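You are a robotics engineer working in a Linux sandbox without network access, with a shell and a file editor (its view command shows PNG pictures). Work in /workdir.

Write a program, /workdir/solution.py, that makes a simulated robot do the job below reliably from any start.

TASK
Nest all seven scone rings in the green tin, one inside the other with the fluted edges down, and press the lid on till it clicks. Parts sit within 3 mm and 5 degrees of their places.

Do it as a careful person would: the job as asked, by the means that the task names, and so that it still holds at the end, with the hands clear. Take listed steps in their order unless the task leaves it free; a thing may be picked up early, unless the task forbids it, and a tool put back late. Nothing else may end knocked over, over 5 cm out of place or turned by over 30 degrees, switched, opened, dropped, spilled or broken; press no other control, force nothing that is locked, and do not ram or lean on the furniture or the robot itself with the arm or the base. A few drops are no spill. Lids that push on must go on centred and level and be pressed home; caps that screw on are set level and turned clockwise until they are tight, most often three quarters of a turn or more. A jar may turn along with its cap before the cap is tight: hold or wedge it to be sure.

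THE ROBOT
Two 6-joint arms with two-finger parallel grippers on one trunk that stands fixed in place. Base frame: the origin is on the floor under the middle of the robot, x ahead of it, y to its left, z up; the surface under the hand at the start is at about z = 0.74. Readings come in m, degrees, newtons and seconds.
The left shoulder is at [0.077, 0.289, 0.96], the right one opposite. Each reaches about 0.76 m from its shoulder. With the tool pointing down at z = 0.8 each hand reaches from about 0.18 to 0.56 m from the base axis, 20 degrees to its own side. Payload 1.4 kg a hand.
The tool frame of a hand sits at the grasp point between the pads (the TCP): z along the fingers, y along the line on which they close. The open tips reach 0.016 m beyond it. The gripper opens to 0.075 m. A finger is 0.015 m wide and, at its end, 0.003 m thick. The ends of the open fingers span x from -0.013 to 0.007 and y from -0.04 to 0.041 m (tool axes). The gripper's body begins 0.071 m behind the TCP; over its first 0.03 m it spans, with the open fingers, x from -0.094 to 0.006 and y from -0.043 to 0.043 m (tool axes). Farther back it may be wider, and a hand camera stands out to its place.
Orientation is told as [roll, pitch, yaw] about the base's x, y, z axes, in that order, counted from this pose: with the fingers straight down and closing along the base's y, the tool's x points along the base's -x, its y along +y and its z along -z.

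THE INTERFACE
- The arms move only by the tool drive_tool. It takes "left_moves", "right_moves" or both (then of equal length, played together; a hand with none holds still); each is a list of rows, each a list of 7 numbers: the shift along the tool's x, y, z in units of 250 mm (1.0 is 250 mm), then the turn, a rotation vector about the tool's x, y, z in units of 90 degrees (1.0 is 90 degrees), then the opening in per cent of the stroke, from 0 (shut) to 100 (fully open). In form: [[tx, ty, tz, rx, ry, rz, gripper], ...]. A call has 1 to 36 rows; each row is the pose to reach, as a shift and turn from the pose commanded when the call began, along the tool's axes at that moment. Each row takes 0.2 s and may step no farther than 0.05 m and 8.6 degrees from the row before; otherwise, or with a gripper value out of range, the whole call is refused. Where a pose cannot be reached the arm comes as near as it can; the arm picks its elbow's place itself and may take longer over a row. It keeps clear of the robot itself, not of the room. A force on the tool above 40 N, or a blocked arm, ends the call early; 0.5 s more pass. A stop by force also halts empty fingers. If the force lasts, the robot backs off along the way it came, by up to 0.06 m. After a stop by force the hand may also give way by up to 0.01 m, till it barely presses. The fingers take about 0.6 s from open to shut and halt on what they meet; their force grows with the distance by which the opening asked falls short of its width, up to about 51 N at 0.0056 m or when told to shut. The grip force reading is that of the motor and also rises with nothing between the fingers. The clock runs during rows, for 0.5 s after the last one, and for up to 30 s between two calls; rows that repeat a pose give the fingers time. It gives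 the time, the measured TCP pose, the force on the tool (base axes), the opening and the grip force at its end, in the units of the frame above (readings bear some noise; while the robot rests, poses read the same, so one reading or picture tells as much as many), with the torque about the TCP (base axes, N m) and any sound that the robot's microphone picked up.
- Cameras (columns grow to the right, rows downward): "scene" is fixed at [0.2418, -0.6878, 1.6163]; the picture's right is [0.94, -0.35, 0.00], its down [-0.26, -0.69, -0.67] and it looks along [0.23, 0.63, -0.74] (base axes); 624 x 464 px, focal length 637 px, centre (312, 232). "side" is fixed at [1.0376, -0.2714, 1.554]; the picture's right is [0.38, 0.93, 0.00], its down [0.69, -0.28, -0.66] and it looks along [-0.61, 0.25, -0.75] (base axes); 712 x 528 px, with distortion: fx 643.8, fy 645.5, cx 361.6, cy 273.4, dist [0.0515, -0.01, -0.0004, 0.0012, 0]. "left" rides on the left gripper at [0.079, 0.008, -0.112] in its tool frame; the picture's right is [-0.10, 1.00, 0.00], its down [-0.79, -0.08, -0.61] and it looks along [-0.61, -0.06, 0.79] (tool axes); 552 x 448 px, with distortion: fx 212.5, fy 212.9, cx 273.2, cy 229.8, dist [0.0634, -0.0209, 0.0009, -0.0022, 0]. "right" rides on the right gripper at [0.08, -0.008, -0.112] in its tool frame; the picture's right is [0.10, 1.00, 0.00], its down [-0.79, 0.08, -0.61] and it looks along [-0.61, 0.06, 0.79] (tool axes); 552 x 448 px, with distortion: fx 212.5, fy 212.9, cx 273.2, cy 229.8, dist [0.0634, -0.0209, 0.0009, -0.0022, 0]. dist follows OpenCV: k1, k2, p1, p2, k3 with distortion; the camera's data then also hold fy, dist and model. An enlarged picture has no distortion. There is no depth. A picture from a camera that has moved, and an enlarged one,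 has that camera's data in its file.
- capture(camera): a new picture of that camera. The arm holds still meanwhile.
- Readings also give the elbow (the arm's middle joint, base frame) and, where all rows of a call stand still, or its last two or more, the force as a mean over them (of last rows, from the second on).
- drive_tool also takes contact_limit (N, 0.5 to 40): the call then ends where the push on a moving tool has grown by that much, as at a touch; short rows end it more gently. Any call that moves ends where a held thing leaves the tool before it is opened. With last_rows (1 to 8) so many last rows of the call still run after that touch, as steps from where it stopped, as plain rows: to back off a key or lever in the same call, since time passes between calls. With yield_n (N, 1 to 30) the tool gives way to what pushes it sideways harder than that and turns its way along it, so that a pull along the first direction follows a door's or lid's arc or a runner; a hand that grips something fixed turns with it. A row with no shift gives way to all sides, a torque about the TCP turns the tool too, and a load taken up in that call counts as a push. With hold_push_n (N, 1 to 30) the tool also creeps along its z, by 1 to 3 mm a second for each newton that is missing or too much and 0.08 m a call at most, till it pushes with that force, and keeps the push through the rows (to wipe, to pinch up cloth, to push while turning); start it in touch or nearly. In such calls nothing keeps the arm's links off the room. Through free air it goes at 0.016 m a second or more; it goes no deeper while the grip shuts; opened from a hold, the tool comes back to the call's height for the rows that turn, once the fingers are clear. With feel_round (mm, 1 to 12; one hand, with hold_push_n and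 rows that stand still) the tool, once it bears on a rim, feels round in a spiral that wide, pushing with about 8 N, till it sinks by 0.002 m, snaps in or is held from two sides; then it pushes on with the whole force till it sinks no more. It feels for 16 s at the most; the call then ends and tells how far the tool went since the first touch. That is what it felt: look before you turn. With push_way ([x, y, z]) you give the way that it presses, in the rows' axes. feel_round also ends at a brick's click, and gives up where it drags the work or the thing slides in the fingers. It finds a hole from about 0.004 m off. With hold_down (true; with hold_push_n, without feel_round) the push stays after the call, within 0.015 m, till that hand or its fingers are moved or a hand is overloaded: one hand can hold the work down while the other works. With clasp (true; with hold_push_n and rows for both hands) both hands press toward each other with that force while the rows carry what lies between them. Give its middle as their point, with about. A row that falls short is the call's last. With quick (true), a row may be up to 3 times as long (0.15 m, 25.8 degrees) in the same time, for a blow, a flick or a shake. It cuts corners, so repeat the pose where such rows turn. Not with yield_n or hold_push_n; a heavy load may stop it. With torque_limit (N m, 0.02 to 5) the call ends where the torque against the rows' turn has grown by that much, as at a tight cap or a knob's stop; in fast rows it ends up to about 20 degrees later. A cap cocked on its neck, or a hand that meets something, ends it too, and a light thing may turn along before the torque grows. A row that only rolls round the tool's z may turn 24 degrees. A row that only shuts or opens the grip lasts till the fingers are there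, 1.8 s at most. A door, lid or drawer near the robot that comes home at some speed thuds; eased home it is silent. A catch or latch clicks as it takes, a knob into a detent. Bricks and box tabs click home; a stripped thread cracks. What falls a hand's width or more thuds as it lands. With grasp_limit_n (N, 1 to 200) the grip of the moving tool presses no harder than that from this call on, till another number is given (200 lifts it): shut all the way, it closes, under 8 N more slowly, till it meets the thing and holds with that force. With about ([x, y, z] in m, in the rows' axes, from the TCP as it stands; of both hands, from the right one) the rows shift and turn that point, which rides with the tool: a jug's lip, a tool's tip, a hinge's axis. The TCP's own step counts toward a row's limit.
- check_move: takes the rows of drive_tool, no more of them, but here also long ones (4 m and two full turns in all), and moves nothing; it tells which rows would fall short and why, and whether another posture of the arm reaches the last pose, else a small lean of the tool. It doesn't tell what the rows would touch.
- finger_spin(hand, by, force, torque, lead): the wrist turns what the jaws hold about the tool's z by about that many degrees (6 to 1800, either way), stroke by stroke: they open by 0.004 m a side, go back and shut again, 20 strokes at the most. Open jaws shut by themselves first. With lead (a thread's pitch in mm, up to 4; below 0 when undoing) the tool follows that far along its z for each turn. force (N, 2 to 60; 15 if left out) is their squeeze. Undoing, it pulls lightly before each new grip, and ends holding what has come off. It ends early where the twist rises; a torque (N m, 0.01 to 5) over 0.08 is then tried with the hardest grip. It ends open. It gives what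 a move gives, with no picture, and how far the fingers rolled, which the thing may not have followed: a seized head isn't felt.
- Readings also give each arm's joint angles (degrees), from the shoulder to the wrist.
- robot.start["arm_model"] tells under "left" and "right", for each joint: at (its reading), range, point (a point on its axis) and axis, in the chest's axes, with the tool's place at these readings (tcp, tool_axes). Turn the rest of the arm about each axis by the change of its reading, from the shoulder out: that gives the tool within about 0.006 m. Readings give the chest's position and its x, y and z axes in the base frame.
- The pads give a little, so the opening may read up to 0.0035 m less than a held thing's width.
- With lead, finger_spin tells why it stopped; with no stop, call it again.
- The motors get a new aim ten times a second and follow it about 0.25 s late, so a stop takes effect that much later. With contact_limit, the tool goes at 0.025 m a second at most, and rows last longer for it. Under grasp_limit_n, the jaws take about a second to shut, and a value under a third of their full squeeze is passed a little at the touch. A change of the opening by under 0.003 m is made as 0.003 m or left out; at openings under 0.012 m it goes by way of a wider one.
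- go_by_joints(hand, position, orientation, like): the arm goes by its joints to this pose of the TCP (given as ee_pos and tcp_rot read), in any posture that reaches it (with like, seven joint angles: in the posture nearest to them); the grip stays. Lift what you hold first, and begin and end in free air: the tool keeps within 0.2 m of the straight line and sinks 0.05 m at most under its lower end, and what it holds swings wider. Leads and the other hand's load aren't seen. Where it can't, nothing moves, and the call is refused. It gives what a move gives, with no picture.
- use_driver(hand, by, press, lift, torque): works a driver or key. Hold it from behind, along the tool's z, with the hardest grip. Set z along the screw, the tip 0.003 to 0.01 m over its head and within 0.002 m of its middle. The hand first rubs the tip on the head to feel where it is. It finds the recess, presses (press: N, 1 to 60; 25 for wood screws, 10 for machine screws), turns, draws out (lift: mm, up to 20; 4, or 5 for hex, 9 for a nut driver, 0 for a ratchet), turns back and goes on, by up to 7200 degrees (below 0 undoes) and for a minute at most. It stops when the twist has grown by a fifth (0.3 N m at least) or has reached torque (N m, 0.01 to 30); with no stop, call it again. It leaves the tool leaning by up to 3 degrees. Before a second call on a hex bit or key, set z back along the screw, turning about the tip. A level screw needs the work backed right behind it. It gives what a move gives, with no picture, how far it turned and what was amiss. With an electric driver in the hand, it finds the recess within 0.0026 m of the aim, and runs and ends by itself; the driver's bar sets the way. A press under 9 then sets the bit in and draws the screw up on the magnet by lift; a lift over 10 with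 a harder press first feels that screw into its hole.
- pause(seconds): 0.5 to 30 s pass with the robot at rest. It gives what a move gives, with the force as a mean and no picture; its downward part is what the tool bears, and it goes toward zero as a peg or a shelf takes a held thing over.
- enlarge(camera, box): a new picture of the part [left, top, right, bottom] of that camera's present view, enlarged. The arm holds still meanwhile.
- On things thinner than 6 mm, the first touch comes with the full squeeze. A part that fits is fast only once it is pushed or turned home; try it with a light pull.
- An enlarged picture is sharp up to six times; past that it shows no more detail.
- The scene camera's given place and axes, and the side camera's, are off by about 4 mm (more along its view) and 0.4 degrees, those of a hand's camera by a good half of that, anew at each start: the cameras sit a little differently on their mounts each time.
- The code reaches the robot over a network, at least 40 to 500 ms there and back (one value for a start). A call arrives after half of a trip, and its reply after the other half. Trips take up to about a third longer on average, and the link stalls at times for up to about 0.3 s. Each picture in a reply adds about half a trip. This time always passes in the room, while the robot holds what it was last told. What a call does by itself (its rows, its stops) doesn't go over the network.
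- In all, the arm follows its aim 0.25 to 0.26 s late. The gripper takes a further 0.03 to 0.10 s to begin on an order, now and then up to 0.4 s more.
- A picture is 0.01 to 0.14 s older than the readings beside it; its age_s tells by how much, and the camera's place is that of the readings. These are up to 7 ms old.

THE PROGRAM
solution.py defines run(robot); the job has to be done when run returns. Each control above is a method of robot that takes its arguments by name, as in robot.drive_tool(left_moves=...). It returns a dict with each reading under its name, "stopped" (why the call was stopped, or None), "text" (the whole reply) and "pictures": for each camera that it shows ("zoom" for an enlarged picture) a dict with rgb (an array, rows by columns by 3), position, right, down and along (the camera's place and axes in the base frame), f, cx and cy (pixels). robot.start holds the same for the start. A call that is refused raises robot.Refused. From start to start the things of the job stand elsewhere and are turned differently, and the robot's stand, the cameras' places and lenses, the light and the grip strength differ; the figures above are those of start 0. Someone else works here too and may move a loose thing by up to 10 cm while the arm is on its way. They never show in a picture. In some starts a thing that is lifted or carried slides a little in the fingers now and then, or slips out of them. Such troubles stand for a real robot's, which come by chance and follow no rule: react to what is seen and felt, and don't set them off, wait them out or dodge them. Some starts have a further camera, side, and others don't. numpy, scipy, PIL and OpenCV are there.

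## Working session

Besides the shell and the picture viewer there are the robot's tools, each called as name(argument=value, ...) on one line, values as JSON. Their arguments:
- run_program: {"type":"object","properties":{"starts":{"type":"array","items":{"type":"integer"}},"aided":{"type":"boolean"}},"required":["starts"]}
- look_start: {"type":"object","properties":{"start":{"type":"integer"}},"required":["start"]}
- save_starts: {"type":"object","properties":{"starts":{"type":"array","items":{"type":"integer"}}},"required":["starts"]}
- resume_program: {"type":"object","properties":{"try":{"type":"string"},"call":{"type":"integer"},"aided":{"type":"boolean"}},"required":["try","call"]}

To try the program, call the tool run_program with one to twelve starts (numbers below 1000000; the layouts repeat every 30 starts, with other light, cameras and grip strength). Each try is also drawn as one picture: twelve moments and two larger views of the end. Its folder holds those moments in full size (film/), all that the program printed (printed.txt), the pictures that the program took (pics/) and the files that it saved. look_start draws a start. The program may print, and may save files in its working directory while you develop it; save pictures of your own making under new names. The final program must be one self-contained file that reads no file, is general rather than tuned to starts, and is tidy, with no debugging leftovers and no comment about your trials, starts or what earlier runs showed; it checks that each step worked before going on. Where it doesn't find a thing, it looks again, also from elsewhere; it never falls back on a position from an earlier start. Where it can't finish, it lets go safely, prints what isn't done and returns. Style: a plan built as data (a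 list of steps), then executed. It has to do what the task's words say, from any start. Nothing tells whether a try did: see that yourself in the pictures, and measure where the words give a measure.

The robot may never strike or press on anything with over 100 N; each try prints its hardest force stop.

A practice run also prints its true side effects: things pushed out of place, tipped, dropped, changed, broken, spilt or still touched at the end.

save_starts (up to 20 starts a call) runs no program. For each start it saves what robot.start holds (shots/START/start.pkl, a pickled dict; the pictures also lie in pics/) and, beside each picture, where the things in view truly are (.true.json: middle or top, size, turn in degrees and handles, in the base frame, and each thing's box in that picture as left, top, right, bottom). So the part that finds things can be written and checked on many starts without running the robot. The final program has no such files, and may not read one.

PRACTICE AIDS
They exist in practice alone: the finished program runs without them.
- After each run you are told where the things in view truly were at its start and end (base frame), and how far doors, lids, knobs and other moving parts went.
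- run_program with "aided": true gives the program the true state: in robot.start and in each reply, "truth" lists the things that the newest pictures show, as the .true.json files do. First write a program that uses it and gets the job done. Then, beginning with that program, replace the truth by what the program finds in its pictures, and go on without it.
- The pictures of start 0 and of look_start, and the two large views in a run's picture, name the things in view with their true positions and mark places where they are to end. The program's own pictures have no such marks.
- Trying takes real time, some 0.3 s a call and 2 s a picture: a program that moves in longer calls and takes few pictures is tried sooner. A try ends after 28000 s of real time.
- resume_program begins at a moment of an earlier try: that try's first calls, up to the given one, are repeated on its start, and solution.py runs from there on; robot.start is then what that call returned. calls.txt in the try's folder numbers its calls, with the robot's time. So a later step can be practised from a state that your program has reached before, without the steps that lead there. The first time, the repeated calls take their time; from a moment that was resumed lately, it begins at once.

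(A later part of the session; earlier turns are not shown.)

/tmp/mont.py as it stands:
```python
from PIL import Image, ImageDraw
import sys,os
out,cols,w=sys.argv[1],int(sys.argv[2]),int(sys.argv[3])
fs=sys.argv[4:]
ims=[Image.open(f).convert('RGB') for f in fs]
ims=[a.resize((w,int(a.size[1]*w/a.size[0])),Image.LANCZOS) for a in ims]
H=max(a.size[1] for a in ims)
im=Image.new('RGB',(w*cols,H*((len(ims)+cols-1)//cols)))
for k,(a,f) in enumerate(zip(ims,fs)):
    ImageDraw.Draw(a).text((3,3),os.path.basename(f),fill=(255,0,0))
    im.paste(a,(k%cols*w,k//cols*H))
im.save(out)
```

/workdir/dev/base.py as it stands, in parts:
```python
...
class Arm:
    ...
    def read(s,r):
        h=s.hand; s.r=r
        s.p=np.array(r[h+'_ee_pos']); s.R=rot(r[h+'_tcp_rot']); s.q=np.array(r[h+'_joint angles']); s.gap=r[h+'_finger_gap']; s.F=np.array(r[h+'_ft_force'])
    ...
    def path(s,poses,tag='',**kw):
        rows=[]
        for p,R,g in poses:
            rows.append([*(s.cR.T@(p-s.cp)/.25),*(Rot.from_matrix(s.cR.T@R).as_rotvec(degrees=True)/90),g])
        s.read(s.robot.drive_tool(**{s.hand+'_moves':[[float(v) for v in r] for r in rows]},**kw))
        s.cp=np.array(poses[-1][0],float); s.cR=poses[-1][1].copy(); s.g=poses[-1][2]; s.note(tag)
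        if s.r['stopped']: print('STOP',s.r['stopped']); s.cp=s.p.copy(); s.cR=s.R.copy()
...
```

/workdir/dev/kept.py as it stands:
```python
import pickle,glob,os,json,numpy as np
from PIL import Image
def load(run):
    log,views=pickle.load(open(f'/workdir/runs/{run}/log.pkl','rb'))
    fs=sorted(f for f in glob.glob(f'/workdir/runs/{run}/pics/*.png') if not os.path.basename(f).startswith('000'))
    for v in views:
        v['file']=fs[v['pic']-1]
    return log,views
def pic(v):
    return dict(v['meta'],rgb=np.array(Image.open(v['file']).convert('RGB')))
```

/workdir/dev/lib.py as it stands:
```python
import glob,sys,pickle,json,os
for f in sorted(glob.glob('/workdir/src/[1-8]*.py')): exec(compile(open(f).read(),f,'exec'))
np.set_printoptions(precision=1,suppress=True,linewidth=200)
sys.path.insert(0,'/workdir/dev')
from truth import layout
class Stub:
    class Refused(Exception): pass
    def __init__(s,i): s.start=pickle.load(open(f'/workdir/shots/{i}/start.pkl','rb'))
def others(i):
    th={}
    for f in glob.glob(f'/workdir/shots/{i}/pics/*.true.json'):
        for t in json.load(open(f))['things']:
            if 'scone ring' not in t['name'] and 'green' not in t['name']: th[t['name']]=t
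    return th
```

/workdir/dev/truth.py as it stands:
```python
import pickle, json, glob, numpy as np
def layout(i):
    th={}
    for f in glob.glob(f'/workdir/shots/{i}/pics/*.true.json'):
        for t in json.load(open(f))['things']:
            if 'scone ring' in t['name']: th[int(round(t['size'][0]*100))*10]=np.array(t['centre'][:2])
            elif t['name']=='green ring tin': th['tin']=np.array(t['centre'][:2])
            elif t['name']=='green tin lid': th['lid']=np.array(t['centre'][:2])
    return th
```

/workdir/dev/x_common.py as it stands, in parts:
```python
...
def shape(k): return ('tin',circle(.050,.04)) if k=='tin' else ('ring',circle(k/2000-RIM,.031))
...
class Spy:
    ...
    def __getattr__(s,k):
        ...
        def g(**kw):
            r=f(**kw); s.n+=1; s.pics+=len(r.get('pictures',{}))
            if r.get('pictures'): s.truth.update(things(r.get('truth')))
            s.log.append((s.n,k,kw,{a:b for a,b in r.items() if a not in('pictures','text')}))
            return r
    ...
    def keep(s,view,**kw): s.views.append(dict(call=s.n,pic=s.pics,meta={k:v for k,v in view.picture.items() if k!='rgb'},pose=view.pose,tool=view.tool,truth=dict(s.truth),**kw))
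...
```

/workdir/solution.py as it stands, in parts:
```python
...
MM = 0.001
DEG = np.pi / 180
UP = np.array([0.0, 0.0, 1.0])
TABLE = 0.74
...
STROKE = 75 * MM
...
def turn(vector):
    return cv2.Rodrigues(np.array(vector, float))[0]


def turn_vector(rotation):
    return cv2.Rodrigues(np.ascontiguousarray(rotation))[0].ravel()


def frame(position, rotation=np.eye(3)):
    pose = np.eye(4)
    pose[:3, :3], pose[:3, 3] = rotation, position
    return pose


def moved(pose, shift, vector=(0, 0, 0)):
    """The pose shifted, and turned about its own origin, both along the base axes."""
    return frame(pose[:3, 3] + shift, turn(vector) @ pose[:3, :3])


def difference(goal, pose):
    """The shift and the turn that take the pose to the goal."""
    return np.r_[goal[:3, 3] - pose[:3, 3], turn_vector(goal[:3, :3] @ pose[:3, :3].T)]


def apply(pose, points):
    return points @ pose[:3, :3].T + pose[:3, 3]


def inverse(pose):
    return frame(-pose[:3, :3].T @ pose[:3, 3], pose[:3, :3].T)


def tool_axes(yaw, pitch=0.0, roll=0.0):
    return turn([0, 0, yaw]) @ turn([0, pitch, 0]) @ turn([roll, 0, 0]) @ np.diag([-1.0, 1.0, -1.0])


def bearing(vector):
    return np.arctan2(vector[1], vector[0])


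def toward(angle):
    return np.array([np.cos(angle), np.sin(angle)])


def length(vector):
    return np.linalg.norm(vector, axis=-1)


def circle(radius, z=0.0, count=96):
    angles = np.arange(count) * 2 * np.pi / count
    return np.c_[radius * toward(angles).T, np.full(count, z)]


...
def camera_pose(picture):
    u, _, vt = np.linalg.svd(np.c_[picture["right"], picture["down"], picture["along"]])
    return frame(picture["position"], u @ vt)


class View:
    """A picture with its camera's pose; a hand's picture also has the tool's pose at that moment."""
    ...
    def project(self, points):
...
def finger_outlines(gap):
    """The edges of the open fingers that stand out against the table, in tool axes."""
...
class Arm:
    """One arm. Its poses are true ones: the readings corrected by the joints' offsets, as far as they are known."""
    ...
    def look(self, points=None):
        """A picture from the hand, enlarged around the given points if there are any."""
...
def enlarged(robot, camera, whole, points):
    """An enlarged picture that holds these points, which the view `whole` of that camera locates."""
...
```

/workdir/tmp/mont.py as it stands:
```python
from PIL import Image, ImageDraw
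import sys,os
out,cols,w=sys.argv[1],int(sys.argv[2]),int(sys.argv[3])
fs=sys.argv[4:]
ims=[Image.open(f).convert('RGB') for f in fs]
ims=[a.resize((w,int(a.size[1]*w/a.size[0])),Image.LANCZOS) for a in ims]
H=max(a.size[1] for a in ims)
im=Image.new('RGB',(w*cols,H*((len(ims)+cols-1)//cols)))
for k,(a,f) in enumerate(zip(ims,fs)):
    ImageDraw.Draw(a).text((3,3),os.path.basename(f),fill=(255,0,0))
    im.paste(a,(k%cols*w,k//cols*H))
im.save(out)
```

```bash
cd /workdir; tail -25 runs/008_start28/printed.txt | cut -c1-220; python3 - <<'E'
import sys; sys.path.insert(0,'dev')
from kept import *
log,views=load('008_start28')
fs=[v['file'] for v in views if v.get('k')=='lid']
print([(v['tag']) for v in views if v.get('k')=='lid'])
os.system('python3 tmp/mont.py tmp/m.png 3 540 '+' '.join(fs))
E
```

```text
   277 afterring 30 err [-61.1 135.7   3.1] tilt [ 0.5 -0.4] 90 in tool [ 36.3 -18.5  73.4] [0.12, 1.0] gap 0.0022
   OFFSET [-1.  -3.8  1. ] true [  57. -133.   -4.]
knob 0.0218
287 {'name': 'green tin lid', 'centre': [0.293, 0.652, 0.812], 'size': [0.11, 0.11, 0.033], 'yaw': -52.0, 'tilt': 0, 'foot_top_z': [0.795, 0.828]}
293 [0.  0.  0.1] 1
304 [0. 0. 0.] 1
305 aim 822.3 [316.5 419.9 825. ] [1.1, 0.8, -0.2] None ['stops so far: 3, the hardest at 158 N']
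306 aim 819.3 [316.3 419.8 822.1] [0.6, -0.9, 1.2] None ['stops so far: 3, the hardest at 158 N']
307 aim 816.3 [316.7 419.7 821.1] [0.2, 0.2, 1.6] None ['stops so far: 3, the hardest at 158 N']
308 aim 813.3 [317.5 420.5 818.8] [1.0, -0.6, 1.8] None ['stops so far: 3, the hardest at 158 N']
309 aim 810.3 [316.3 419.4 815.2] [-0.6, -1.3, 3.2] None ['stops so far: 3, the hardest at 158 N']
310 aim 807.3 [316.3 419.2 814.4] [-0.7, -1.6, 3.9] None ['stops so far: 3, the hardest at 158 N']
311 aim 804.3 [315.8 419.7 813.7] [-0.7, -0.6, 6.5] None ['stops so far: 3, the hardest at 158 N']
312 aim 801.3 [315.5 419.6 812.5] [-0.8, -1.8, 7.3] None ['stops so far: 3, the hardest at 158 N']
313 aim 798.3 [315.5 419.7 812.3] [-0.2, -2.3, 9.1] None ['stops so far: 3, the hardest at 158 N']
314 aim 795.3 [315.6 419.4 812.1] [-1.8, -1.4, 11.2] None ['stops so far: 3, the hardest at 158 N']
315 aim 792.3 [315.5 419.4 811.6] [-2.2, -1.4, 13.2] None ['stops so far: 3, the hardest at 158 N']
316 aim 789.3 [315.7 419.  811.1] [-1.6, -0.5, 15.7] None ['stops so far: 3, the hardest at 158 N']
317 aim 786.3 [315.5 419.4 810.8] [-0.5, -0.8, 18.0] None ['stops so far: 3, the hardest at 158 N']
318 aim 783.3 [315.4 419.1 810. ] [-0.7, -0.3, 17.9] None ['heard: snap', 'stops so far: 3, the hardest at 158 N']
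319 aim 780.3 [315.4 419.4 809.7] [-0.7, -0.9, 20.9] None ['stops so far: 3, the hardest at 158 N']
320 aim 777.3 [315.4 419.5 809.5] [-0.1, -1.4, 22.8] None ['stops so far: 3, the hardest at 158 N']
321 aim 774.3 [315.4 419.4 809.3] [-0.5, -1.1, 24.7] None ['stops so far: 3, the hardest at 158 N']
322 aim 771.3 [315.4 419.4 809.1] [-1.1, -1.3, 27.2] None ['stops so far: 3, the hardest at 158 N']
{'name': 'green tin lid', 'centre': [0.318, 0.415, 0.788], 'size': [0.11, 0.11, 0.033], 'yaw': -85.0, 'tilt': 0, 'foot_top_z': [0.771, 0.804]} {'name': 'green ring tin', 'centre': [0.318, 0.415, 0.76], 'size': [0.102, 0.
['lid', 'lid', 'lidheld', 'lidover', 'lidover', 'lidon']
```

View /workdir/tmp/m.png

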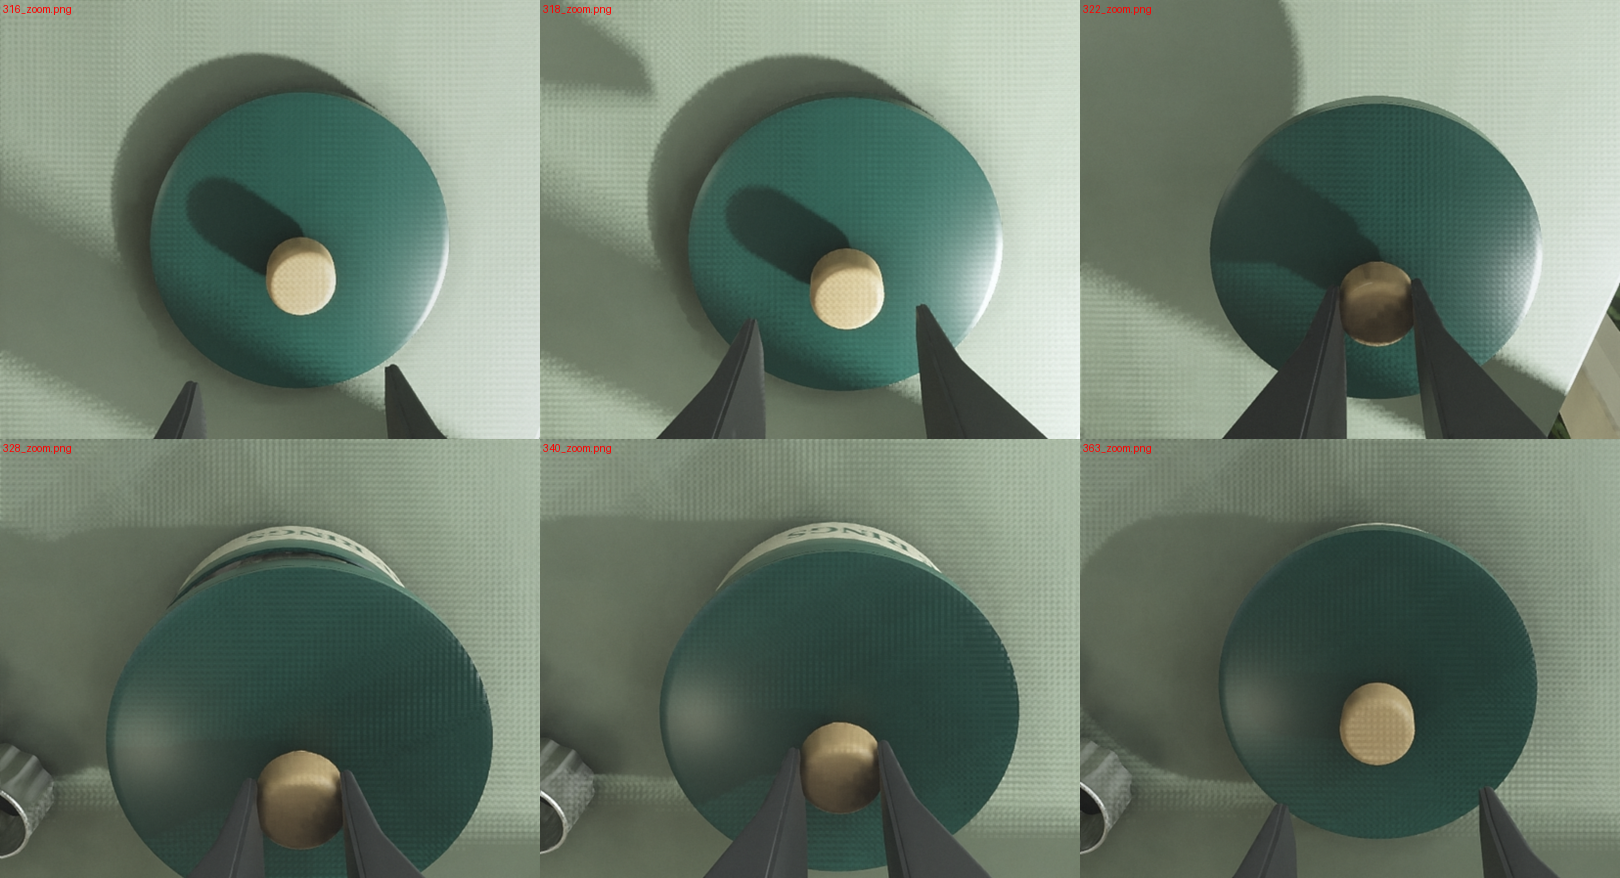

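```bash
cd /workdir; python3 - <<'E'
import sys; sys.path.insert(0,'dev')
from lib import *
P=np.array([p for i in range(30) for p in layout(i).values()]); print(P.min(0)*100,P.max(0)*100, length(P).min()*100,length(P).max()*100)
for f in ['runs/014_start28/pics/004_zoom.json','runs/014_start28/pics/006_left.json']: print(open(f).read())
import matplotlib
E
cat > dev/e9.py <<'E'
def go(robot):
    th=robot.truth; A={h:Arm(robot,h) for h in ('left','right')}
    def at(a,angle,r,z,lean=0,dy=0): return frame(np.r_[a.base+r*toward(angle),z],tool_axes(angle+dy,-lean))
    park=lambda a: a.go(at(a,np.sign(a.base[1])*85*DEG,.22,.96))
    for a in A.values():
        park(a); print(a.name,a.reply['text'][:600].replace('\n',' | ') if a.name=='left' else '',a.reading[:3,3]*1000)
    for cam in ('scene','side'):
        if cam not in robot.start['pictures']: continue
        v=View(robot.capture(camera=cam)['pictures'][cam]); robot.keep(v,tag='whole',cam=cam)
        H,W=v.clear.shape
        for j in range(3):
            for i in range(3):
                box=[round(i*W/3),round(j*H/3),round((i+1)*W/3),round((j+1)*H/3)]
                robot.keep(View(robot.enlarge(camera=cam,box=box)['pictures']['zoom']),tag='tile',cam=cam,box=box)
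        if cam=='scene':
            for k in ('lid','tin'): robot.keep(View(enlarged(robot,cam,v,circle(.06,.02)+np.r_[th[k]['centre'][:2],TABLE])),tag='close',cam=cam,k=k)
    P=np.array([t['centre'][:2] for t in th.values()])
    for a in A.values():
        near=P[np.argsort(length(P-a.base))[:5]].mean(0); b=bearing(near-a.base); r=np.clip(length(near-a.base)-.05,.25,.40)
        for n,pose in enumerate([at(a,b,r-.03,.98,5*DEG),at(a,b+.25,r,.90,0,-40*DEG),at(a,b-.25,r,.90,0,40*DEG)]):
            a.go(pose,opening=STROKE); print(a.name,n,difference(pose,a.pose)[:3]*1000)
            robot.keep(a.look(),tag='wide',cam=a.name,joints=a.joints,gap=a.gap,n=n)
            robot.keep(a.look(apply(a.pose,np.vstack(finger_outlines(a.gap)))),tag='fingers',cam=a.name,joints=a.joints,gap=a.gap,n=n)
        if a.name=='left':
            p=np.array(th['lid']['centre'][:2]); b=bearing(p-a.base)
            pose=frame(np.r_[p,.82],tool_axes(b,-22*DEG)); a.go(pose,opening=.045)
            robot.keep(a.look(circle(.075,.02)+np.r_[p,TABLE]),tag='lid',cam=a.name,joints=a.joints,gap=a.gap)
            r=robot.check_move(left_moves=[[0,0,.1,0,0,0,50],[0,0,1.5,0,0,0,50]]); print({k:v for k,v in r.items() if k not in('truth','pictures')})
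            a.go(moved(a.pose,UP*.05))
        park(a)
E
cat src/[123]0*.py dev/x_common.py dev/e9.py > solution.py
```

```text
[ 20.3 -35. ] [75.2 65.2] 25.373411280314674 76.02946797130701
{"position": [0.2826, 0.233, 1.0622], "right": [0.4095, 0.9123, -0.0006], "down": [0.7244, -0.3247, 0.608], "along": [0.5545, -0.2495, -0.7939], "f": 486.7, "cx": 269.9, "cy": 221.1, "age_s": 0.099}
{"position": [0.2835, 0.2328, 1.0621], "right": [0.4092, 0.9124, -0.002], "down": [0.7236, -0.3232, 0.61], "along": [0.5559, -0.2511, -0.7925], "f": 212.5, "cx": 273.2, "cy": 229.8, "fy": 212.9, "dist": [0.0634, -0.0209, 0.0009, -0.0022, 0], "model": "radial", "age_s": 0.106}Traceback (most recent call last):
  File "<stdin>", line 5, in <module>
ModuleNotFoundError: No module named 'matplotlib'
```

run_program(starts=[30,34], aided=true)

```text
start 30: the program ran to its end; ended at 43 s after 48 calls; force stops 0; side effects: none; picture: runs/015_start30/film.png
truly, at the start (base frame, m): green ring tin middle [0.57, -0.084, 0.76], turned 64.0 degrees; fluted scone ring middle [0.469, 0.092, 0.756], turned -120.0 degrees; fluted scone ring middle [0.453, -0.088, 0.756], turned 61.0 degrees; fluted scone ring middle [0.545, -0.24, 0.756], turned -2.0 degrees; fluted scone ring middle [0.556, 0.062, 0.756], turned 126.0 degrees; fluted scone ring middle [0.435, -0.206, 0.756], turned 17.0 degrees; fluted scone ring middle [0.341, -0.055, 0.756], turned 58.0 degrees; fluted scone ring middle [0.489, -0.33, 0.756], turned -93.0 degrees; green tin lid middle [0.576, 0.2, 0.757], turned -4.0 degrees
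truly, at the end (base frame, m): green ring tin middle [0.57, -0.084, 0.76], turned 64.0 degrees; fluted scone ring middle [0.469, 0.092, 0.756], turned -120.0 degrees; fluted scone ring middle [0.453, -0.088, 0.756], turned 61.0 degrees; fluted scone ring middle [0.545, -0.24, 0.756], turned -2.0 degrees; fluted scone ring middle [0.556, 0.062, 0.756], turned 126.0 degrees; fluted scone ring middle [0.435, -0.206, 0.756], turned 17.0 degrees; fluted scone ring middle [0.341, -0.055, 0.756], turned 58.0 degrees; fluted scone ring middle [0.489, -0.33, 0.756], turned -93.0 degrees; green tin lid middle [0.576, 0.2, 0.757], turned -4.0 degrees; black pivot nut middle [0.421, -0.732, 0.797], turned -90.0 degrees; brass keeper nut middle [0.389, -0.782, 0.8], turned -90.0 degrees
left clock: 3.6 | left_ee_pos: [0.2906, 0.4188, 0.9658] | left_tcp_rot: [-5.5, 0.1, 42.4] | left_ft_force: [1.2, -2.1, -0.1] | left_wrist_torque: [-0.11, -0.05, -0.03] | left_finger_gap: 0.0751 | left_grip_force: 0.1 | left_joint angles: [-32.4, 5.8, 0.0, 101.9, 71.4, 84.6, 10.0] | left_elbow: [0.099, 0.3251, 1.223] | right_ee_pos: [0.293, -0.1595, 0.9947] | right_tcp_rot: [0.5, -0.1, 0.0] | right_ft_force: [-0.5, 0.0, -0.1] | right_wrist_torque: [0.02, 0.01, -0.01] | right_finger_gap: 0.0751 | right_grip_force: 0.0 | right_joint angles: [26.6, 8.1, 0.0, 92.6, 79.0, 89.6, 26.6] | right_elbow: [0.111, -0.2739, 1.2212] | left joints  [290.6 418.8 965.8]
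right  [  78.2 -520.4  959.3]
left 0 [-3.6 -9.1  8. ]
left 1 [-0.5 -0.2 -3.7]
left 2 [ 0.3 -2.6  2.7]
{'stopped': None, 'text': 'left hand would fall short: row 2 (row 2: the arm is stretched; short by 0.219 m and 0.0 degrees; no clear posture reaches the last pose from here)', 'left hand would fall short': 'row 2 (row 2: the arm is stretched; short by 0.219 m and 0.0 degrees; no clear posture reaches the last pose from here)'}
right 0 [ 1.8 -0.1 -0.6]
right 1 [ 2.1  1.6 -2.1]
right 2 [ 2.1 -1.   3.4]

start 34: the program ran to its end; ended at 70 s after 48 calls; force stops 0; side effects: none; picture: runs/015_start34/film.png
truly, at the start (base frame, m): green ring tin middle [0.73, 0.188, 0.76], turned -153.0 degrees; fluted scone ring middle [0.318, 0.161, 0.756], turned 145.0 degrees; fluted scone ring middle [0.505, 0.45, 0.756], turned 55.0 degrees; fluted scone ring middle [0.564, 0.232, 0.756], turned 49.0 degrees; fluted scone ring middle [0.231, 0.33, 0.756], turned 50.0 degrees; fluted scone ring middle [0.381, 0.278, 0.756], turned 132.0 degrees; fluted scone ring middle [0.388, 0.463, 0.756], turned -151.0 degrees; fluted scone ring middle [0.553, 0.056, 0.756], turned -114.0 degrees; green tin lid middle [0.294, 0.557, 0.757], turned -148.0 degrees; leaflet middle [0.684, 0.495, 0.873], turned -45.0 degrees
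truly, at the end (base frame, m): green ring tin middle [0.73, 0.188, 0.76], turned -153.0 degrees; fluted scone ring middle [0.318, 0.161, 0.756], turned 145.0 degrees; fluted scone ring middle [0.505, 0.45, 0.756], turned 55.0 degrees; fluted scone ring middle [0.564, 0.232, 0.756], turned 49.0 degrees; fluted scone ring middle [0.231, 0.33, 0.756], turned 50.0 degrees; fluted scone ring middle [0.381, 0.278, 0.756], turned 132.0 degrees; fluted scone ring middle [0.388, 0.463, 0.756], turned -151.0 degrees; fluted scone ring middle [0.553, 0.056, 0.756], turned -114.0 degrees; green tin lid middle [0.294, 0.557, 0.757], turned -148.0 degrees
left clock: 3.2 | left_ee_pos: [0.0788, 0.5189, 0.9598] | left_tcp_rot: [0.2, 0.4, 84.6] | left_ft_force: [1.2, 2.9, 1.8] | left_wrist_torque: [-0.06, 0.05, 0.0] | left_finger_gap: 0.075 | left_grip_force: 0.1 | left_joint angles: [-84.9, -1.3, 0.0, 110.6, 71.1, 90.2, -0.3] | left_elbow: [0.0612, 0.314, 1.2241] | right_ee_pos: [0.2704, 0.0361, 0.9623] | right_tcp_rot: [0.2, 0.1, 0.2] | right_ft_force: [-0.8, 0.9, -0.2] | right_wrist_torque: [-0.04, -0.01, 0.0] | right_finger_gap: 0.075 | right_grip_force: 0.0 | right_joint angles: [52.8, 34.6, 0.0, 63.4, 81.9, 89.8, 52.6] | right_elbow: [0.163, -0.165, 1.177] | left joints allow a  [ 78.8 518.9 959.8]
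right  [  79.  -519.   959.4]
left 0 [0.5 0.1 1.8]
left 1 [ 0.2  0.2 -1.4]
left 2 [-0.7 -0.3  0.4]
{'stopped': None, 'text': 'every row is in reach', 'every row is in reach': ''}
right 0 [ 0.8  0.3 -1.3]
right 1 [-1.   0.5 -3.2]
right 2 [1.3 0.5 1.4]
```

```bash
cd /workdir; python3 - <<'E'
import pickle
log,views=pickle.load(open('runs/015_start30/log.pkl','rb'))
for n,k,kw,r in log[:2]:
    print(n,k,len(list(kw.values())[0]),{a:b for a,b in r.items() if a!='truth'})
import numpy as np
np.set_printoptions(precision=3,suppress=True)
print(np.array(log[0][2]['left_moves']))
E
cat runs/015_start30/pics/000_left.json
```

```text
1 drive_tool 22 {'stopped': 'stopped in row 15 (left hand): the arm was blocked (hand on something outside); the commanded pose is now the measured one', 'clock': 3.6, 'left_ee_pos': [0.2906, 0.4188, 0.9658], 'left_tcp_rot': [-5.5, 0.1, 42.4], 'left_ft_force': [1.2, -2.1, -0.1], 'left_wrist_torque': [-0.11, -0.05, -0.03], 'left_finger_gap': 0.0751, 'left_grip_force': 0.1, 'left_joint angles': [-32.4, 5.8, 0.0, 101.9, 71.4, 84.6, 10.0], 'left_elbow': [0.099, 0.3251, 1.223], 'right_ee_pos': [0.293, -0.1595, 0.9947], 'right_tcp_rot': [0.5, -0.1, 0.0], 'right_ft_force': [-0.5, 0.0, -0.1], 'right_wrist_torque': [0.02, 0.01, -0.01], 'right_finger_gap': 0.0751, 'right_grip_force': 0.0, 'right_joint angles': [26.6, 8.1, 0.0, 92.6, 79.0, 89.6, 26.6], 'right_elbow': [0.111, -0.2739, 1.2212], "left joints allow a turn about the tool's z of": [130.0, -110.0], 'the left forearm leant on something, up to 35 N': '', 'chest position': [-0.0, -0.0002, 0.96], 'chest axes': [[1.0, 0.0001, 0.0], [-0.0001, 1.0, 0.0001], [0.0, -0.0001, 1.0]], 'stops so far': 1, 'stopped in row 15 (left hand)': 'the arm was blocked (hand on something outside); the commanded pose is now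 the measured one'}
2 drive_tool 20 {'stopped': None, 'clock': 8.2, 'left_ee_pos': [0.2902, 0.4197, 0.9657], 'left_tcp_rot': [-5.2, 0.1, 42.5], 'left_ft_force': [0.1, -2.9, 0.1], 'left_wrist_torque': [-0.14, -0.07, 0.0], 'left_finger_gap': 0.0751, 'left_grip_force': 0.1, 'left_joint angles': [-32.4, 5.8, 0.0, 101.9, 71.4, 84.8, 10.0], 'left_elbow': [0.099, 0.3251, 1.223], 'right_ee_pos': [0.0782, -0.5204, 0.9593], 'right_tcp_rot': [-0.2, 0.3, -85.0], 'right_ft_force': [1.0, -4.0, 1.8], 'right_wrist_torque': [0.08, 0.03, -0.05], 'right_finger_gap': 0.0751, 'right_grip_force': 0.1, 'right_joint angles': [-85.1, -1.1, 0.0, 110.4, 70.9, 90.2, -0.1], 'right_elbow': [0.061, -0.3149, 1.2239], "right joints allow a turn about the tool's z of": [120.0, -120.0], 'the left forearm leant on something, up to 5 N': '', 'chest position': [0.0001, -0.0002, 0.96], 'chest axes': [[1.0, 0.0, 0.0], [0.0, 1.0, 0.0001], [0.0, -0.0001, 1.0]], 'stops so far': 1}
[[ -0.058   0.12    0.001  -0.      0.     -0.045 100.   ]
 [ -0.102   0.243   0.002  -0.001   0.001  -0.09  100.   ]
 [ -0.132   0.369   0.003  -0.001   0.001  -0.135 100.   ]
 [ -0.149   0.495   0.004  -0.002   0.001  -0.18  100.   ]
 [ -0.153   0.62    0.005  -0.002   0.001  -0.225 100.   ]
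 [ -0.144   0.742   0.005  -0.002   0.002  -0.27  100.   ]
 [ -0.123   0.861   0.006  -0.003   0.002  -0.315 100.   ]
 [ -0.089   0.975   0.006  -0.003   0.002  -0.36  100.   ]
 [ -0.045   1.084   0.007  -0.003   0.002  -0.405 100.   ]
 [  0.009   1.185   0.007  -0.003   0.003  -0.45  100.   ]
 [  0.072   1.278   0.007  -0.004   0.003  -0.495 100.   ]
 [  0.144   1.363   0.007  -0.004   0.003  -0.54  100.   ]
 [  0.222   1.438   0.007  -0.004   0.003  -0.585 100.   ]
 [  0.307   1.503   0.007  -0.004   0.004  -0.63  100.   ]
 [  0.396   1.558   0.007  -0.004   0.004  -0.675 100.   ]
 [  0.488   1.603   0.007  -0.004   0.004  -0.72  100.   ]
 [  0.583   1.637   0.006  -0.004   0.004  -0.765 100.   ]
 [  0.679   1.66    0.006  -0.004   0.004  -0.81  100.   ]
 [  0.775   1.672   0.006  -0.004   0.004  -0.854 100.   ]
 [  0.87    1.675   0.006  -0.004   0.004  -0.899 100.   ]
 [  0.962   1.667   0.006  -0.004   0.004  -0.944 100.   ]
 [  0.962   1.667   0.006  -0.004   0.004  -0.944 100.   ]]
{"position": [0.2393, 0.11, 1.0746], "right": [0.0974, 0.9952, 0.0034], "down": [0.782, -0.0787, 0.6183], "along": [0.6156, -0.0575, -0.7859], "f": 212.5, "cx": 273.2, "cy": 229.8, "fy": 212.9, "dist": [0.0634, -0.0209, 0.0009, -0.0022, 0], "model": "radial", "age_s": 0.024}
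```

View /workdir/runs/015_start30/film.png

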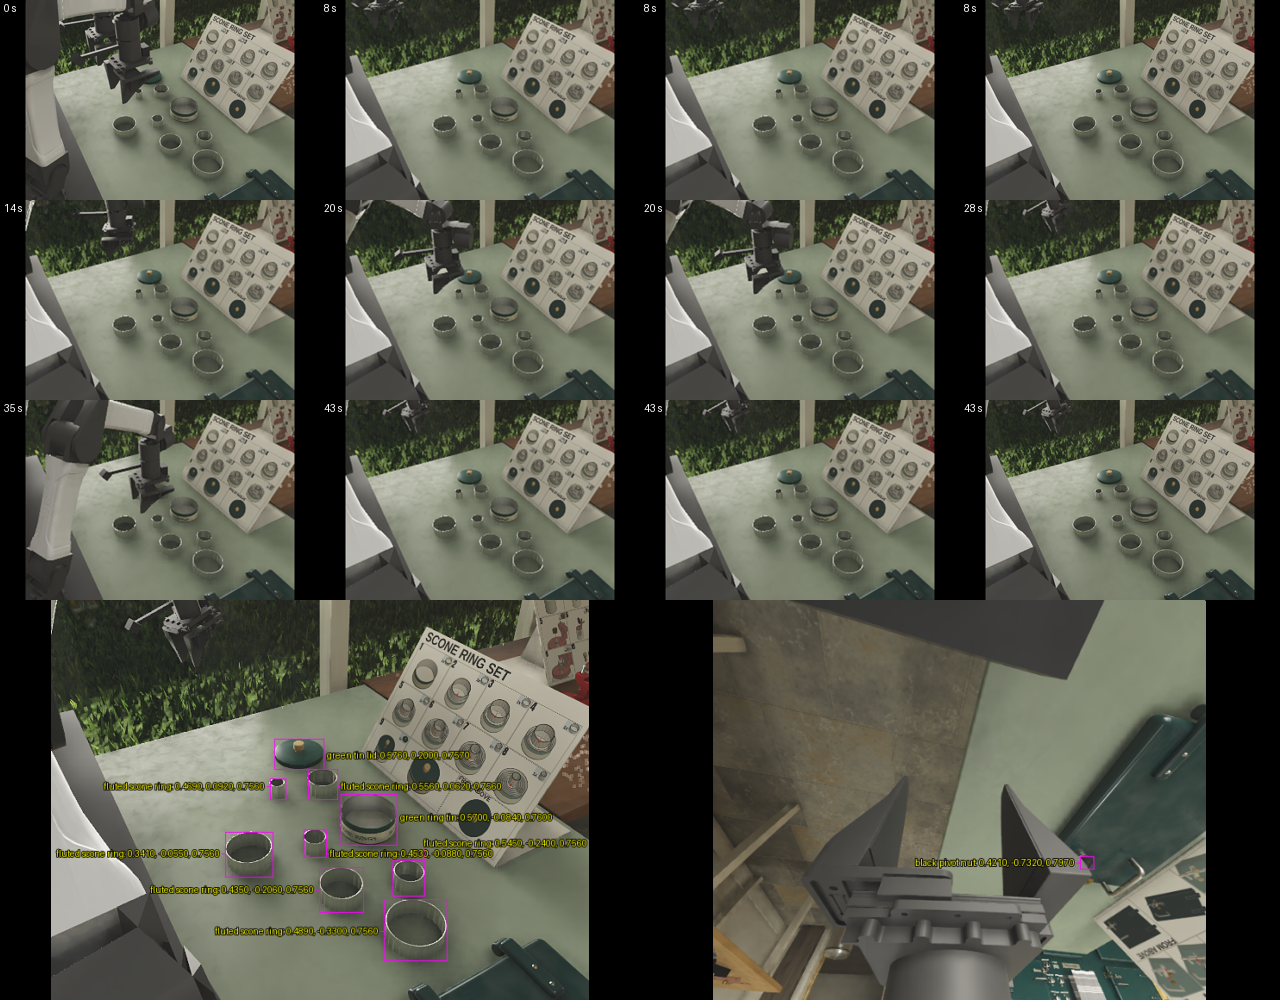

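```bash
cd /workdir
python3 - <<'E'
import sys; sys.path.insert(0,'dev')
from lib import *
for i in range(30):
    r=Stub(i); o=others(i); L=layout(i); s=r.start
    lf=o.get('leaflet'); d=o.get('spare oven door')
    print('%2d'%i,'L',np.array(s['left_ee_pos'])*100,'R',np.array(s['right_ee_pos'])*100,'lid',L['lid']*100,'leaf',(np.array(lf['centre'][:2])*100,lf['yaw']) if lf else '','door',(np.array(d['centre'][:2])*100,d['yaw']) if d else '')
E
```

```text
 0 L [31.7 11.  96.4] R [ 26.  -47.   96.2] lid [57.6 20. ] leaf  door (array([ 49.7, -62.3]), -90.0)
 1 L [36.1 24.8 96.3] R [ 27.8 -43.9 100.4] lid [58.4 23.9] leaf  door (array([ 49.7, -62.3]), -90.0)
 2 L [ 28.7  27.3 100.6] R [ 29.7 -40.3  96. ] lid [59.7 26.5] leaf  door (array([ 49.7, -57.3]), -90.0)
 3 L [29.1 16.6 99.4] R [ 28.  -44.1 101.1] lid [57.7 31.1] leaf  door (array([ 49.7, -57.3]), -90.0)
 4 L [ 27.1  29.  101.1] R [27.3  1.1 96.3] lid [29.4 55.7] leaf  door 
 5 L [ 29.8  15.4 101. ] R [ 28.3 -43.1  96.1] lid [59.3 29.2] leaf  door (array([ 49.7, -62.3]), -90.0)
 6 L [27.4 39.  96.4] R [27.1  3.9 96.2] lid [29.5 62.7] leaf (array([67.5, 50. ]), -46.0) door 
 7 L [33.1 21.9 96.2] R [ 27.9 -44.4  96.1] lid [35.1 24.4] leaf  door (array([ 49.7, -62.3]), -90.0)
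 8 L [25.8 34.2 96.3] R [ 39.3 -30.   96.2] lid [29.2 46.8] leaf  door 
 9 L [ 31.4  23.5 102.9] R [ 28.8 -42.1  96.2] lid [62.9 33.8] leaf  door (array([ 49.7, -52.3]), -90.0)
10 L [31.7 11.2 96.3] R [ 31.4 -11.3  96.3] lid [57.1 29.2] leaf  door 
11 L [34.5 19.6 96.3] R [ 27.3 -44.4  96. ] lid [55.2 25.5] leaf  door (array([ 49.7, -62.3]), -90.0)
12 L [27.5 32.3 96.3] R [ 31.6 -35.   95.8] lid [31.6 49. ] leaf (array([63. , 45.2]), -43.0) door 
13 L [31.  12.6 96.4] R [ 27.4 -44.6  99.1] lid [42.8 32.6] leaf  door (array([ 49.7, -52.3]), -90.0)
14 L [ 29.1  16.5 100. ] R [ 27.2 -44.6 101.4] lid [65.3 22.6] leaf  door (array([ 49.7, -62.3]), -90.0)
15 L [35.7 25.2 96.3] R [ 28.1 -43.1  96.1] lid [60.  21.6] leaf  door (array([ 49.7, -57.3]), -90.0)
16 L [ 29.8  14.8 102.3] R [ 29.5 -15.6 100. ] lid [56.3 24.4] leaf  door 
17 L [30.9 13.2 99.7] R [ 27.5 -44.3 100.6] lid [58.3 29.1] leaf  door (array([ 49.7, -62.3]), -90.0)
18 L [30.2 14.5 96.3] R [ 30.9 -11.7  96.4] lid [42.7 22.5] leaf  door 
19 L [30.2 14.2 96.4] R [ 26.7 -45.2  99.6] lid [61.  29.2] leaf  door (array([ 49.7, -62.3]), -90.0)
20 L [33.6 29.4 96.3] R [ 30.4 -38.4  96.1] lid [66.2 27.3] leaf  door (array([ 49.7, -57.3]), -90.0)
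21 L [ 21.9  32.8 102.1] R [ 30.8 -30.2 102. ] lid [36.9 57. ] leaf  door 
22 L [27.6 28.3 96.3] R [ 30.  -39.6  95.9] lid [50.  39.1] leaf  door (array([ 49.7, -52.3]), -90.0)
23 L [30.6 13.4 96.4] R [ 30.8 -12.9  96.3] lid [56.9 24.7] leaf  door 
24 L [26.5 29.4 96.3] R [ 30.6 -38.3  96. ] lid [64.9 27. ] leaf  door (array([ 54.7, -52.3]), -90.0)
25 L [31.5 23.9 96.3] R [ 28.7 -42.2 100. ] lid [61.5 33.1] leaf  door (array([ 49.7, -57.3]), -90.0)
26 L [34.9 18.8 96.3] R [32.  -9.4 96.3] lid [59.  25.4] leaf  door 
27 L [35.4 17.9 96.3] R [ 30.5 -13.3  96.3] lid [61.2 28.2] leaf  door 
28 L [30.7 35.8 99.7] R [27.2  2.6 96.2] lid [29.  65.2] leaf (array([65. , 47.3]), -45.0) door 
29 L [ 30.4  13.8 101.8] R [ 31.2 -11.5  96.2] lid [40.3 21.8] leaf  door 
```

```bash
cd /workdir; python3 - <<'E'
import pickle,glob,collections,re
log,views=pickle.load(open('runs/014_start5/log.pkl','rb'))
std=lambda k: k.startswith(('left_','right_','chest','clock','truth','stopped','stops so')) or 'joints allow' in k
for n,k,kw,r in log:
    if n in(51,63,64): print(n,{a:b for a,b in r.items() if not std(a)})
c=collections.Counter()
for f in glob.glob('runs/*/log.pkl'):
    log,views=pickle.load(open(f,'rb'))
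    for n,k,kw,r in log:
        for a,b in r.items():
            if not std(a): c[re.sub(r'[\d.]+','#',a+' :: '+str(b))[:200]]+=1
        if r.get('stopped'): c['STOP '+re.sub(r'[\d.]+','#',r['stopped'])[:200]]+=1
for a,b in c.most_common(): print(b,a)
E
```

```text
51 {'right hand out of reach, approached as far as the arm can': 'row 2 (row 2: joint 4 at its end (1 is at the shoulder); short by 0.01 m and 0.0 degrees)'}
63 {'left hand out of reach, approached as far as the arm can': 'row 13 (row 13: the arm would meet the other arm; short by 0.029 m and 3.0 degrees)'}
64 {'left hand out of reach, approached as far as the arm can': 'row 1 (row 1: the arm would meet the other arm; short by 0.022 m and 2.0 degrees)'}Traceback (most recent call last):
  File "<stdin>", line 9, in <module>
ValueError: too many values to unpack (expected 4)
```

```bash
cd /workdir; cat > tmp/notes.py <<'E'
import pickle,glob,collections,re,sys
std=lambda k: k.startswith(('left_','right_','chest','clock','truth','stopped','stops so')) or 'joints allow' in k
c=collections.Counter()
for f in sys.argv[1:]:
    try:
        log,views=pickle.load(open(f+'/log.pkl','rb'))
        for n,k,kw,r in log:
            for a,b in r.items():
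                if not std(a): c[re.sub(r'[\d.]+','#',a+' :: '+str(b))[:220]]+=1
            if r.get('stopped'): c['STOP '+re.sub(r'[\d.]+','#',r['stopped'])[:220]]+=1
    except Exception as e: pass
for a,b in c.most_common(): print(b,a)
E
python3 tmp/notes.py runs/*
```

```text
346 # times; it has an f, cx and cy of its own :: 
200 taken :: 
13 left hand out of reach, approached as far as the arm can :: row # (row #: the arm would meet the other arm; short by # m and # degrees)
8 right hand out of reach, approached as far as the arm can :: row # (row #: the arm can't take that pose from this posture; short by # m and # degrees)
5 STOP stopped in row # (left hand): the force on the tool passed its limit at # N (the readings are from after the stop); the commanded pose is now the measured one
4 left hand out of reach, approached as far as the arm can :: row # (row #: the arm would meet the robot's body; short by # m and # degrees)
3 STOP stopped in row # (right hand): the force on the tool passed its limit at # N (the readings are from after the stop); the commanded pose is now the measured one
3 the left forearm leant on something, up to # N :: 
2 left hand out of reach, approached as far as the arm can :: row # (row #: joint # at its end (# is at the shoulder); short by # m and # degrees)
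2 heard :: thud, thud, thud, thud
1 heard :: snap
1 heard :: thud, thud
1 right hand out of reach, approached as far as the arm can :: row # (row #: joint # at its end (# is at the shoulder); short by # m and # degrees)
1 heard :: thud
1 STOP stopped in row # (left hand): the arm was blocked (hand on something outside); the commanded pose is now the measured one
1 left hand would fall short :: row # (row #: the arm is stretched; short by # m and # degrees; no clear posture reaches the last pose from here)
1 STOP stopped in row # (left hand): the arm was blocked (forearm on something outside); the commanded pose is now the measured one
1 every row is in reach :: 
```

```bash
cd /workdir; cp src/30_arm.py dev/old_arm.py; cat > src/30_arm.py <<'E'
# ----------------------------------------------------------------------------------------------------------- arms

JOINT_MARGINS = np.array([5, 5, 30, 6, 5, 5]) * DEG
STRAIGHT_ELBOW = 14 * DEG
NEAREST = 0.2


class Trouble(Exception):
    """A step did not go as planned."""


class Arm:
    """One arm. Its poses are true ones: the readings corrected by the joints' offsets, as far as they are known."""

    def __init__(self, robot, name):
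        self.robot, self.name = robot, name
        start = robot.start
        model = {key: np.array(value) for key, value in start["arm_model"][name].items()}
        chest = frame(start["chest position"], np.array(start["chest axes"]).T)
        self.real = length(model["axis"]) > 0.5
        self.points = apply(chest, model["point"][self.real])
        self.axes = model["axis"][self.real] @ chest[:3, :3].T
        self.limits = model["range"][self.real] * DEG
        self.model_joints = model["at"][self.real] * DEG
        self.model_pose = chest @ frame(model["tcp"], model["tool_axes"].T)
        self.base = self.points[0, :2]
        self.side = np.sign(self.base[1])
        self.offsets = np.zeros(6)
        self.take(start)
        self.aim, self.opening = self.reading, STROKE
        self.given_mount = inverse(self.reading) @ camera_pose(start["pictures"][name])
        self.mount = self.given_mount

    def chain(self, joints):
        """The tool's pose at these joint angles, and its Jacobian."""
        motion, axes, points = np.eye(4), [], []
        for axis, point, angle in zip(self.axes, self.points, joints - self.model_joints):
            axes.append(motion[:3, :3] @ axis)
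            points.append(apply(motion, point))
            rotation = turn(axis * angle)
            motion = motion @ frame(point - rotation @ point, rotation)
        pose = motion @ self.model_pose
        return pose, np.c_[np.cross(axes, pose[:3, 3] - np.array(points)), axes].T

    def solve(self, pose):
        """The joint angles with the elbow up that give this true pose, or None."""
        joints = np.array([0, 40, 80, 55, 90, 0]) * DEG
        joints[0] = bearing(pose[:2, 3] - self.base) * np.sign(self.axes[0, 2])
        for _ in range(20):
            reached, jacobian = self.chain(joints + self.offsets)
            miss = difference(pose, reached)
            if length(miss) < 0.5 * MM:
                return joints
            step = np.linalg.solve(jacobian.T @ jacobian + 1e-5 * np.eye(6), jacobian.T @ miss)
            joints = np.clip(joints + step / max(1, 2 * np.abs(step).max()), *self.limits.T)
            joints[2] = max(joints[2], STRAIGHT_ELBOW + 4 * DEG)
        return None

    def reaches(self, pose):
        joints = self.solve(pose)
        return joints is not None and np.all(np.abs(joints[:, None] - self.limits).min(1) > JOINT_MARGINS)

    def stance(self, point, lean=0.0, twist=0.0):
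        """The pose at this point with the fingers leaning away from the arm's base."""
        return frame(point, tool_axes(bearing(point[:2] - self.base) + twist, -lean))

    def polar(self, distance, angle, z, lean=0.0, twist=0.0):
        return self.stance(np.r_[self.base + distance * toward(angle), z], lean, twist)

    def error(self, joints, offsets=None):
        """The motion that takes a read pose to the true one."""
        return self.chain(joints + (self.offsets if offsets is None else offsets))[0] @ inverse(self.chain(joints)[0])

    @property
    def pose(self):
        return self.error(self.joints) @ self.reading

    def take(self, reply):
        roll, pitch, yaw = np.array(reply[self.name + "_tcp_rot"]) * DEG
        self.reading = frame(reply[self.name + "_ee_pos"], tool_axes(yaw, pitch, roll))
        self.joints = np.array(reply[self.name + "_joint angles"])[self.real] * DEG
        self.gap = reply[self.name + "_finger_gap"]
        self.force = np.array(reply[self.name + "_ft_force"])
        self.reply = reply

    def drive(self, aims, opening=None, **options):
        """Plays aims for the readings, one a row; returns why the arm ended early, or None."""
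        self.opening = self.opening if opening is None else float(np.clip(opening, 0, STROKE))
        for first in range(0, len(aims), 36):
            part = aims[first:first + 36]
            steps = [inverse(self.aim) @ aim for aim in part]
            rows = [[*step[:3, 3] / 0.25, *turn_vector(step[:3, :3]) / (90 * DEG), 100 * self.opening / STROKE] for step in steps]
            self.take(self.robot.drive_tool(**{self.name + "_moves": np.array(rows).tolist()}, **options))
            self.aim = part[-1]
            ended = self.reply["stopped"] or ("out of reach" if "out of reach" in self.reply["text"] else None)
            if ended:
                self.aim = self.reading
                return ended
        return None

    def route(self, poses, pace):
        """Aims along straight lines through these true poses; the tool turns with its bearing from the base."""
        def radial(point):
            return turn(UP * bearing(point[:2] - self.base))

        aims = [self.aim]
        for pose in poses:
            joints = self.solve(pose)
            start, end = aims[-1], inverse(self.error(self.joints if joints is None else joints)) @ pose
            first, last = (radial(aim[:3, 3]).T @ aim[:3, :3] for aim in (start, end))
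            points = np.linspace(start[:3, 3], end[:3, 3], 200)
            distances = length(points[:, :2] - self.base)
            widening = np.maximum(min(NEAREST, distances[0], distances[-1]) / distances, 1)
            points[:, :2] = self.base + (points[:, :2] - self.base) * widening[:, None]
            path = [frame(point, radial(point) @ turn(turn_vector(last @ first.T) * share) @ first)
                    for point, share in zip(points, np.linspace(0, 1, len(points)))]
            steps = np.array([difference(*pair) for pair in zip(path[1:], path)])
            effort = np.r_[0, np.cumsum(np.maximum(length(steps[:, :3]) / pace, length(steps[:, 3:]) / (7 * DEG)))]
            marks = np.linspace(0, effort[-1], int(effort[-1]) + 2)[1:-1]
            aims += [path[index] for index in np.searchsorted(effort, marks)] + [end]
        return aims[1:]

    def go(self, *poses, opening=None, pace=0.04, **options):
        aims = self.route(poses, pace)
        ended = self.drive(aims + aims[-1:], opening, **options)
        if ended:
            raise Trouble(f"the {self.name} arm did not get where it was sent: {ended}")

    def nudge(self, shift, vector=np.zeros(3), **options):
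        """A small move; returns why it ended early, or None."""
        count = 2 + int(max(length(shift) / 0.012, length(vector) / (4 * DEG)))
        return self.drive([moved(self.aim, shift * share, vector * share) for share in np.arange(1, count + 1) / count], **options)

    def grip(self, opening, **options):
        return self.drive([self.aim] * 2, opening, **options)

    def look(self, points=None):
        """A picture from the hand, enlarged around the given points if there are any."""
        if points is None:
            picture = self.robot.capture(camera=self.name)["pictures"][self.name]
        else:
            whole = View(self.robot.start["pictures"][self.name], self.pose @ self.mount)
            picture = enlarged(self.robot, self.name, whole, points)
        tool = self.error(self.joints) @ camera_pose(picture) @ inverse(self.given_mount)
        return View(picture, tool @ self.mount, tool)


def enlarged(robot, camera, whole, points):
    """An enlarged picture that holds these points, which the view `whole` of that camera locates."""
    size = np.array(whole.clear.shape[::-1])
    pixels = np.clip(whole.project(points), 0, size)
    half = size * np.clip(np.max(np.ptp(pixels, axis=0) / size), 1 / 5, 1) / 2
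    middle = np.clip((pixels.min(0) + pixels.max(0)) / 2, half, size - half)
    box = np.r_[middle - half, middle + half].round().astype(int).tolist()
    return robot.enlarge(camera=camera, box=box)["pictures"]["zoom"]


E
cat > dev/e9.py <<'E'
def go(robot):
    th=robot.truth; A={h:Arm(robot,h) for h in ('left','right')}
    def mv(a,p,**kw):
        try: a.go(p,**kw)
        except Trouble as e: print(e,[l for l in a.reply['text'].split('\n') if 'reach' in l])
    for a in A.values(): mv(a,a.polar(.22,-a.side*35*DEG,.96))
    for cam in ('scene','side'):
        if cam not in robot.start['pictures']: continue
        v=View(robot.capture(camera=cam)['pictures'][cam]); robot.keep(v,tag='whole',cam=cam)
        H,W=v.clear.shape
        for j in range(3):
            for i in range(3):
                box=[round(i*W/3),round(j*H/3),round((i+1)*W/3),round((j+1)*H/3)]
                robot.keep(View(robot.enlarge(camera=cam,box=box)['pictures']['zoom']),tag='tile',cam=cam,box=box)
        if cam=='scene':
            for k in ('lid','tin'): robot.keep(View(enlarged(robot,cam,v,circle(.06,.02)+np.r_[th[k]['centre'][:2],TABLE])),tag='close',cam=cam,k=k)
    park=lambda a: mv(a,a.polar(.2,min(0,a.side)*30*DEG,.96))
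    park(A['right'])
    P=np.array([t['centre'][:2] for t in th.values()])
    for a in A.values():
        near=P[np.argsort(length(P-a.base))[:5]].mean(0); b=bearing(near-a.base); r=np.clip(length(near-a.base)-.05,.25,.38)
        for n,pose in enumerate([a.polar(r-.03,b,.98,5*DEG),a.polar(r,b+.2,.90,0,-40*DEG),a.polar(r,b-.2,.90,0,40*DEG)]):
            mv(a,pose,opening=STROKE)
            robot.keep(a.look(),tag='wide',cam=a.name,joints=a.joints,gap=a.gap,n=n)
            robot.keep(a.look(apply(a.pose,np.vstack(finger_outlines(a.gap)))),tag='fingers',cam=a.name,joints=a.joints,gap=a.gap,n=n)
        if a.name=='left':
            p=np.array(th['lid']['centre'][:2])
            mv(a,a.stance(np.r_[p,.83],(22 if length(p-a.base)<.55 else 32)*DEG),opening=.045)
            robot.keep(a.look(circle(.075,.02)+np.r_[p,TABLE]),tag='lid',cam=a.name,joints=a.joints,gap=a.gap)
            mv(a,moved(a.pose,UP*.02))
        park(a)
E
cat src/[123]0*.py dev/x_common.py dev/e9.py > solution.py
```

```text
(no output)
```

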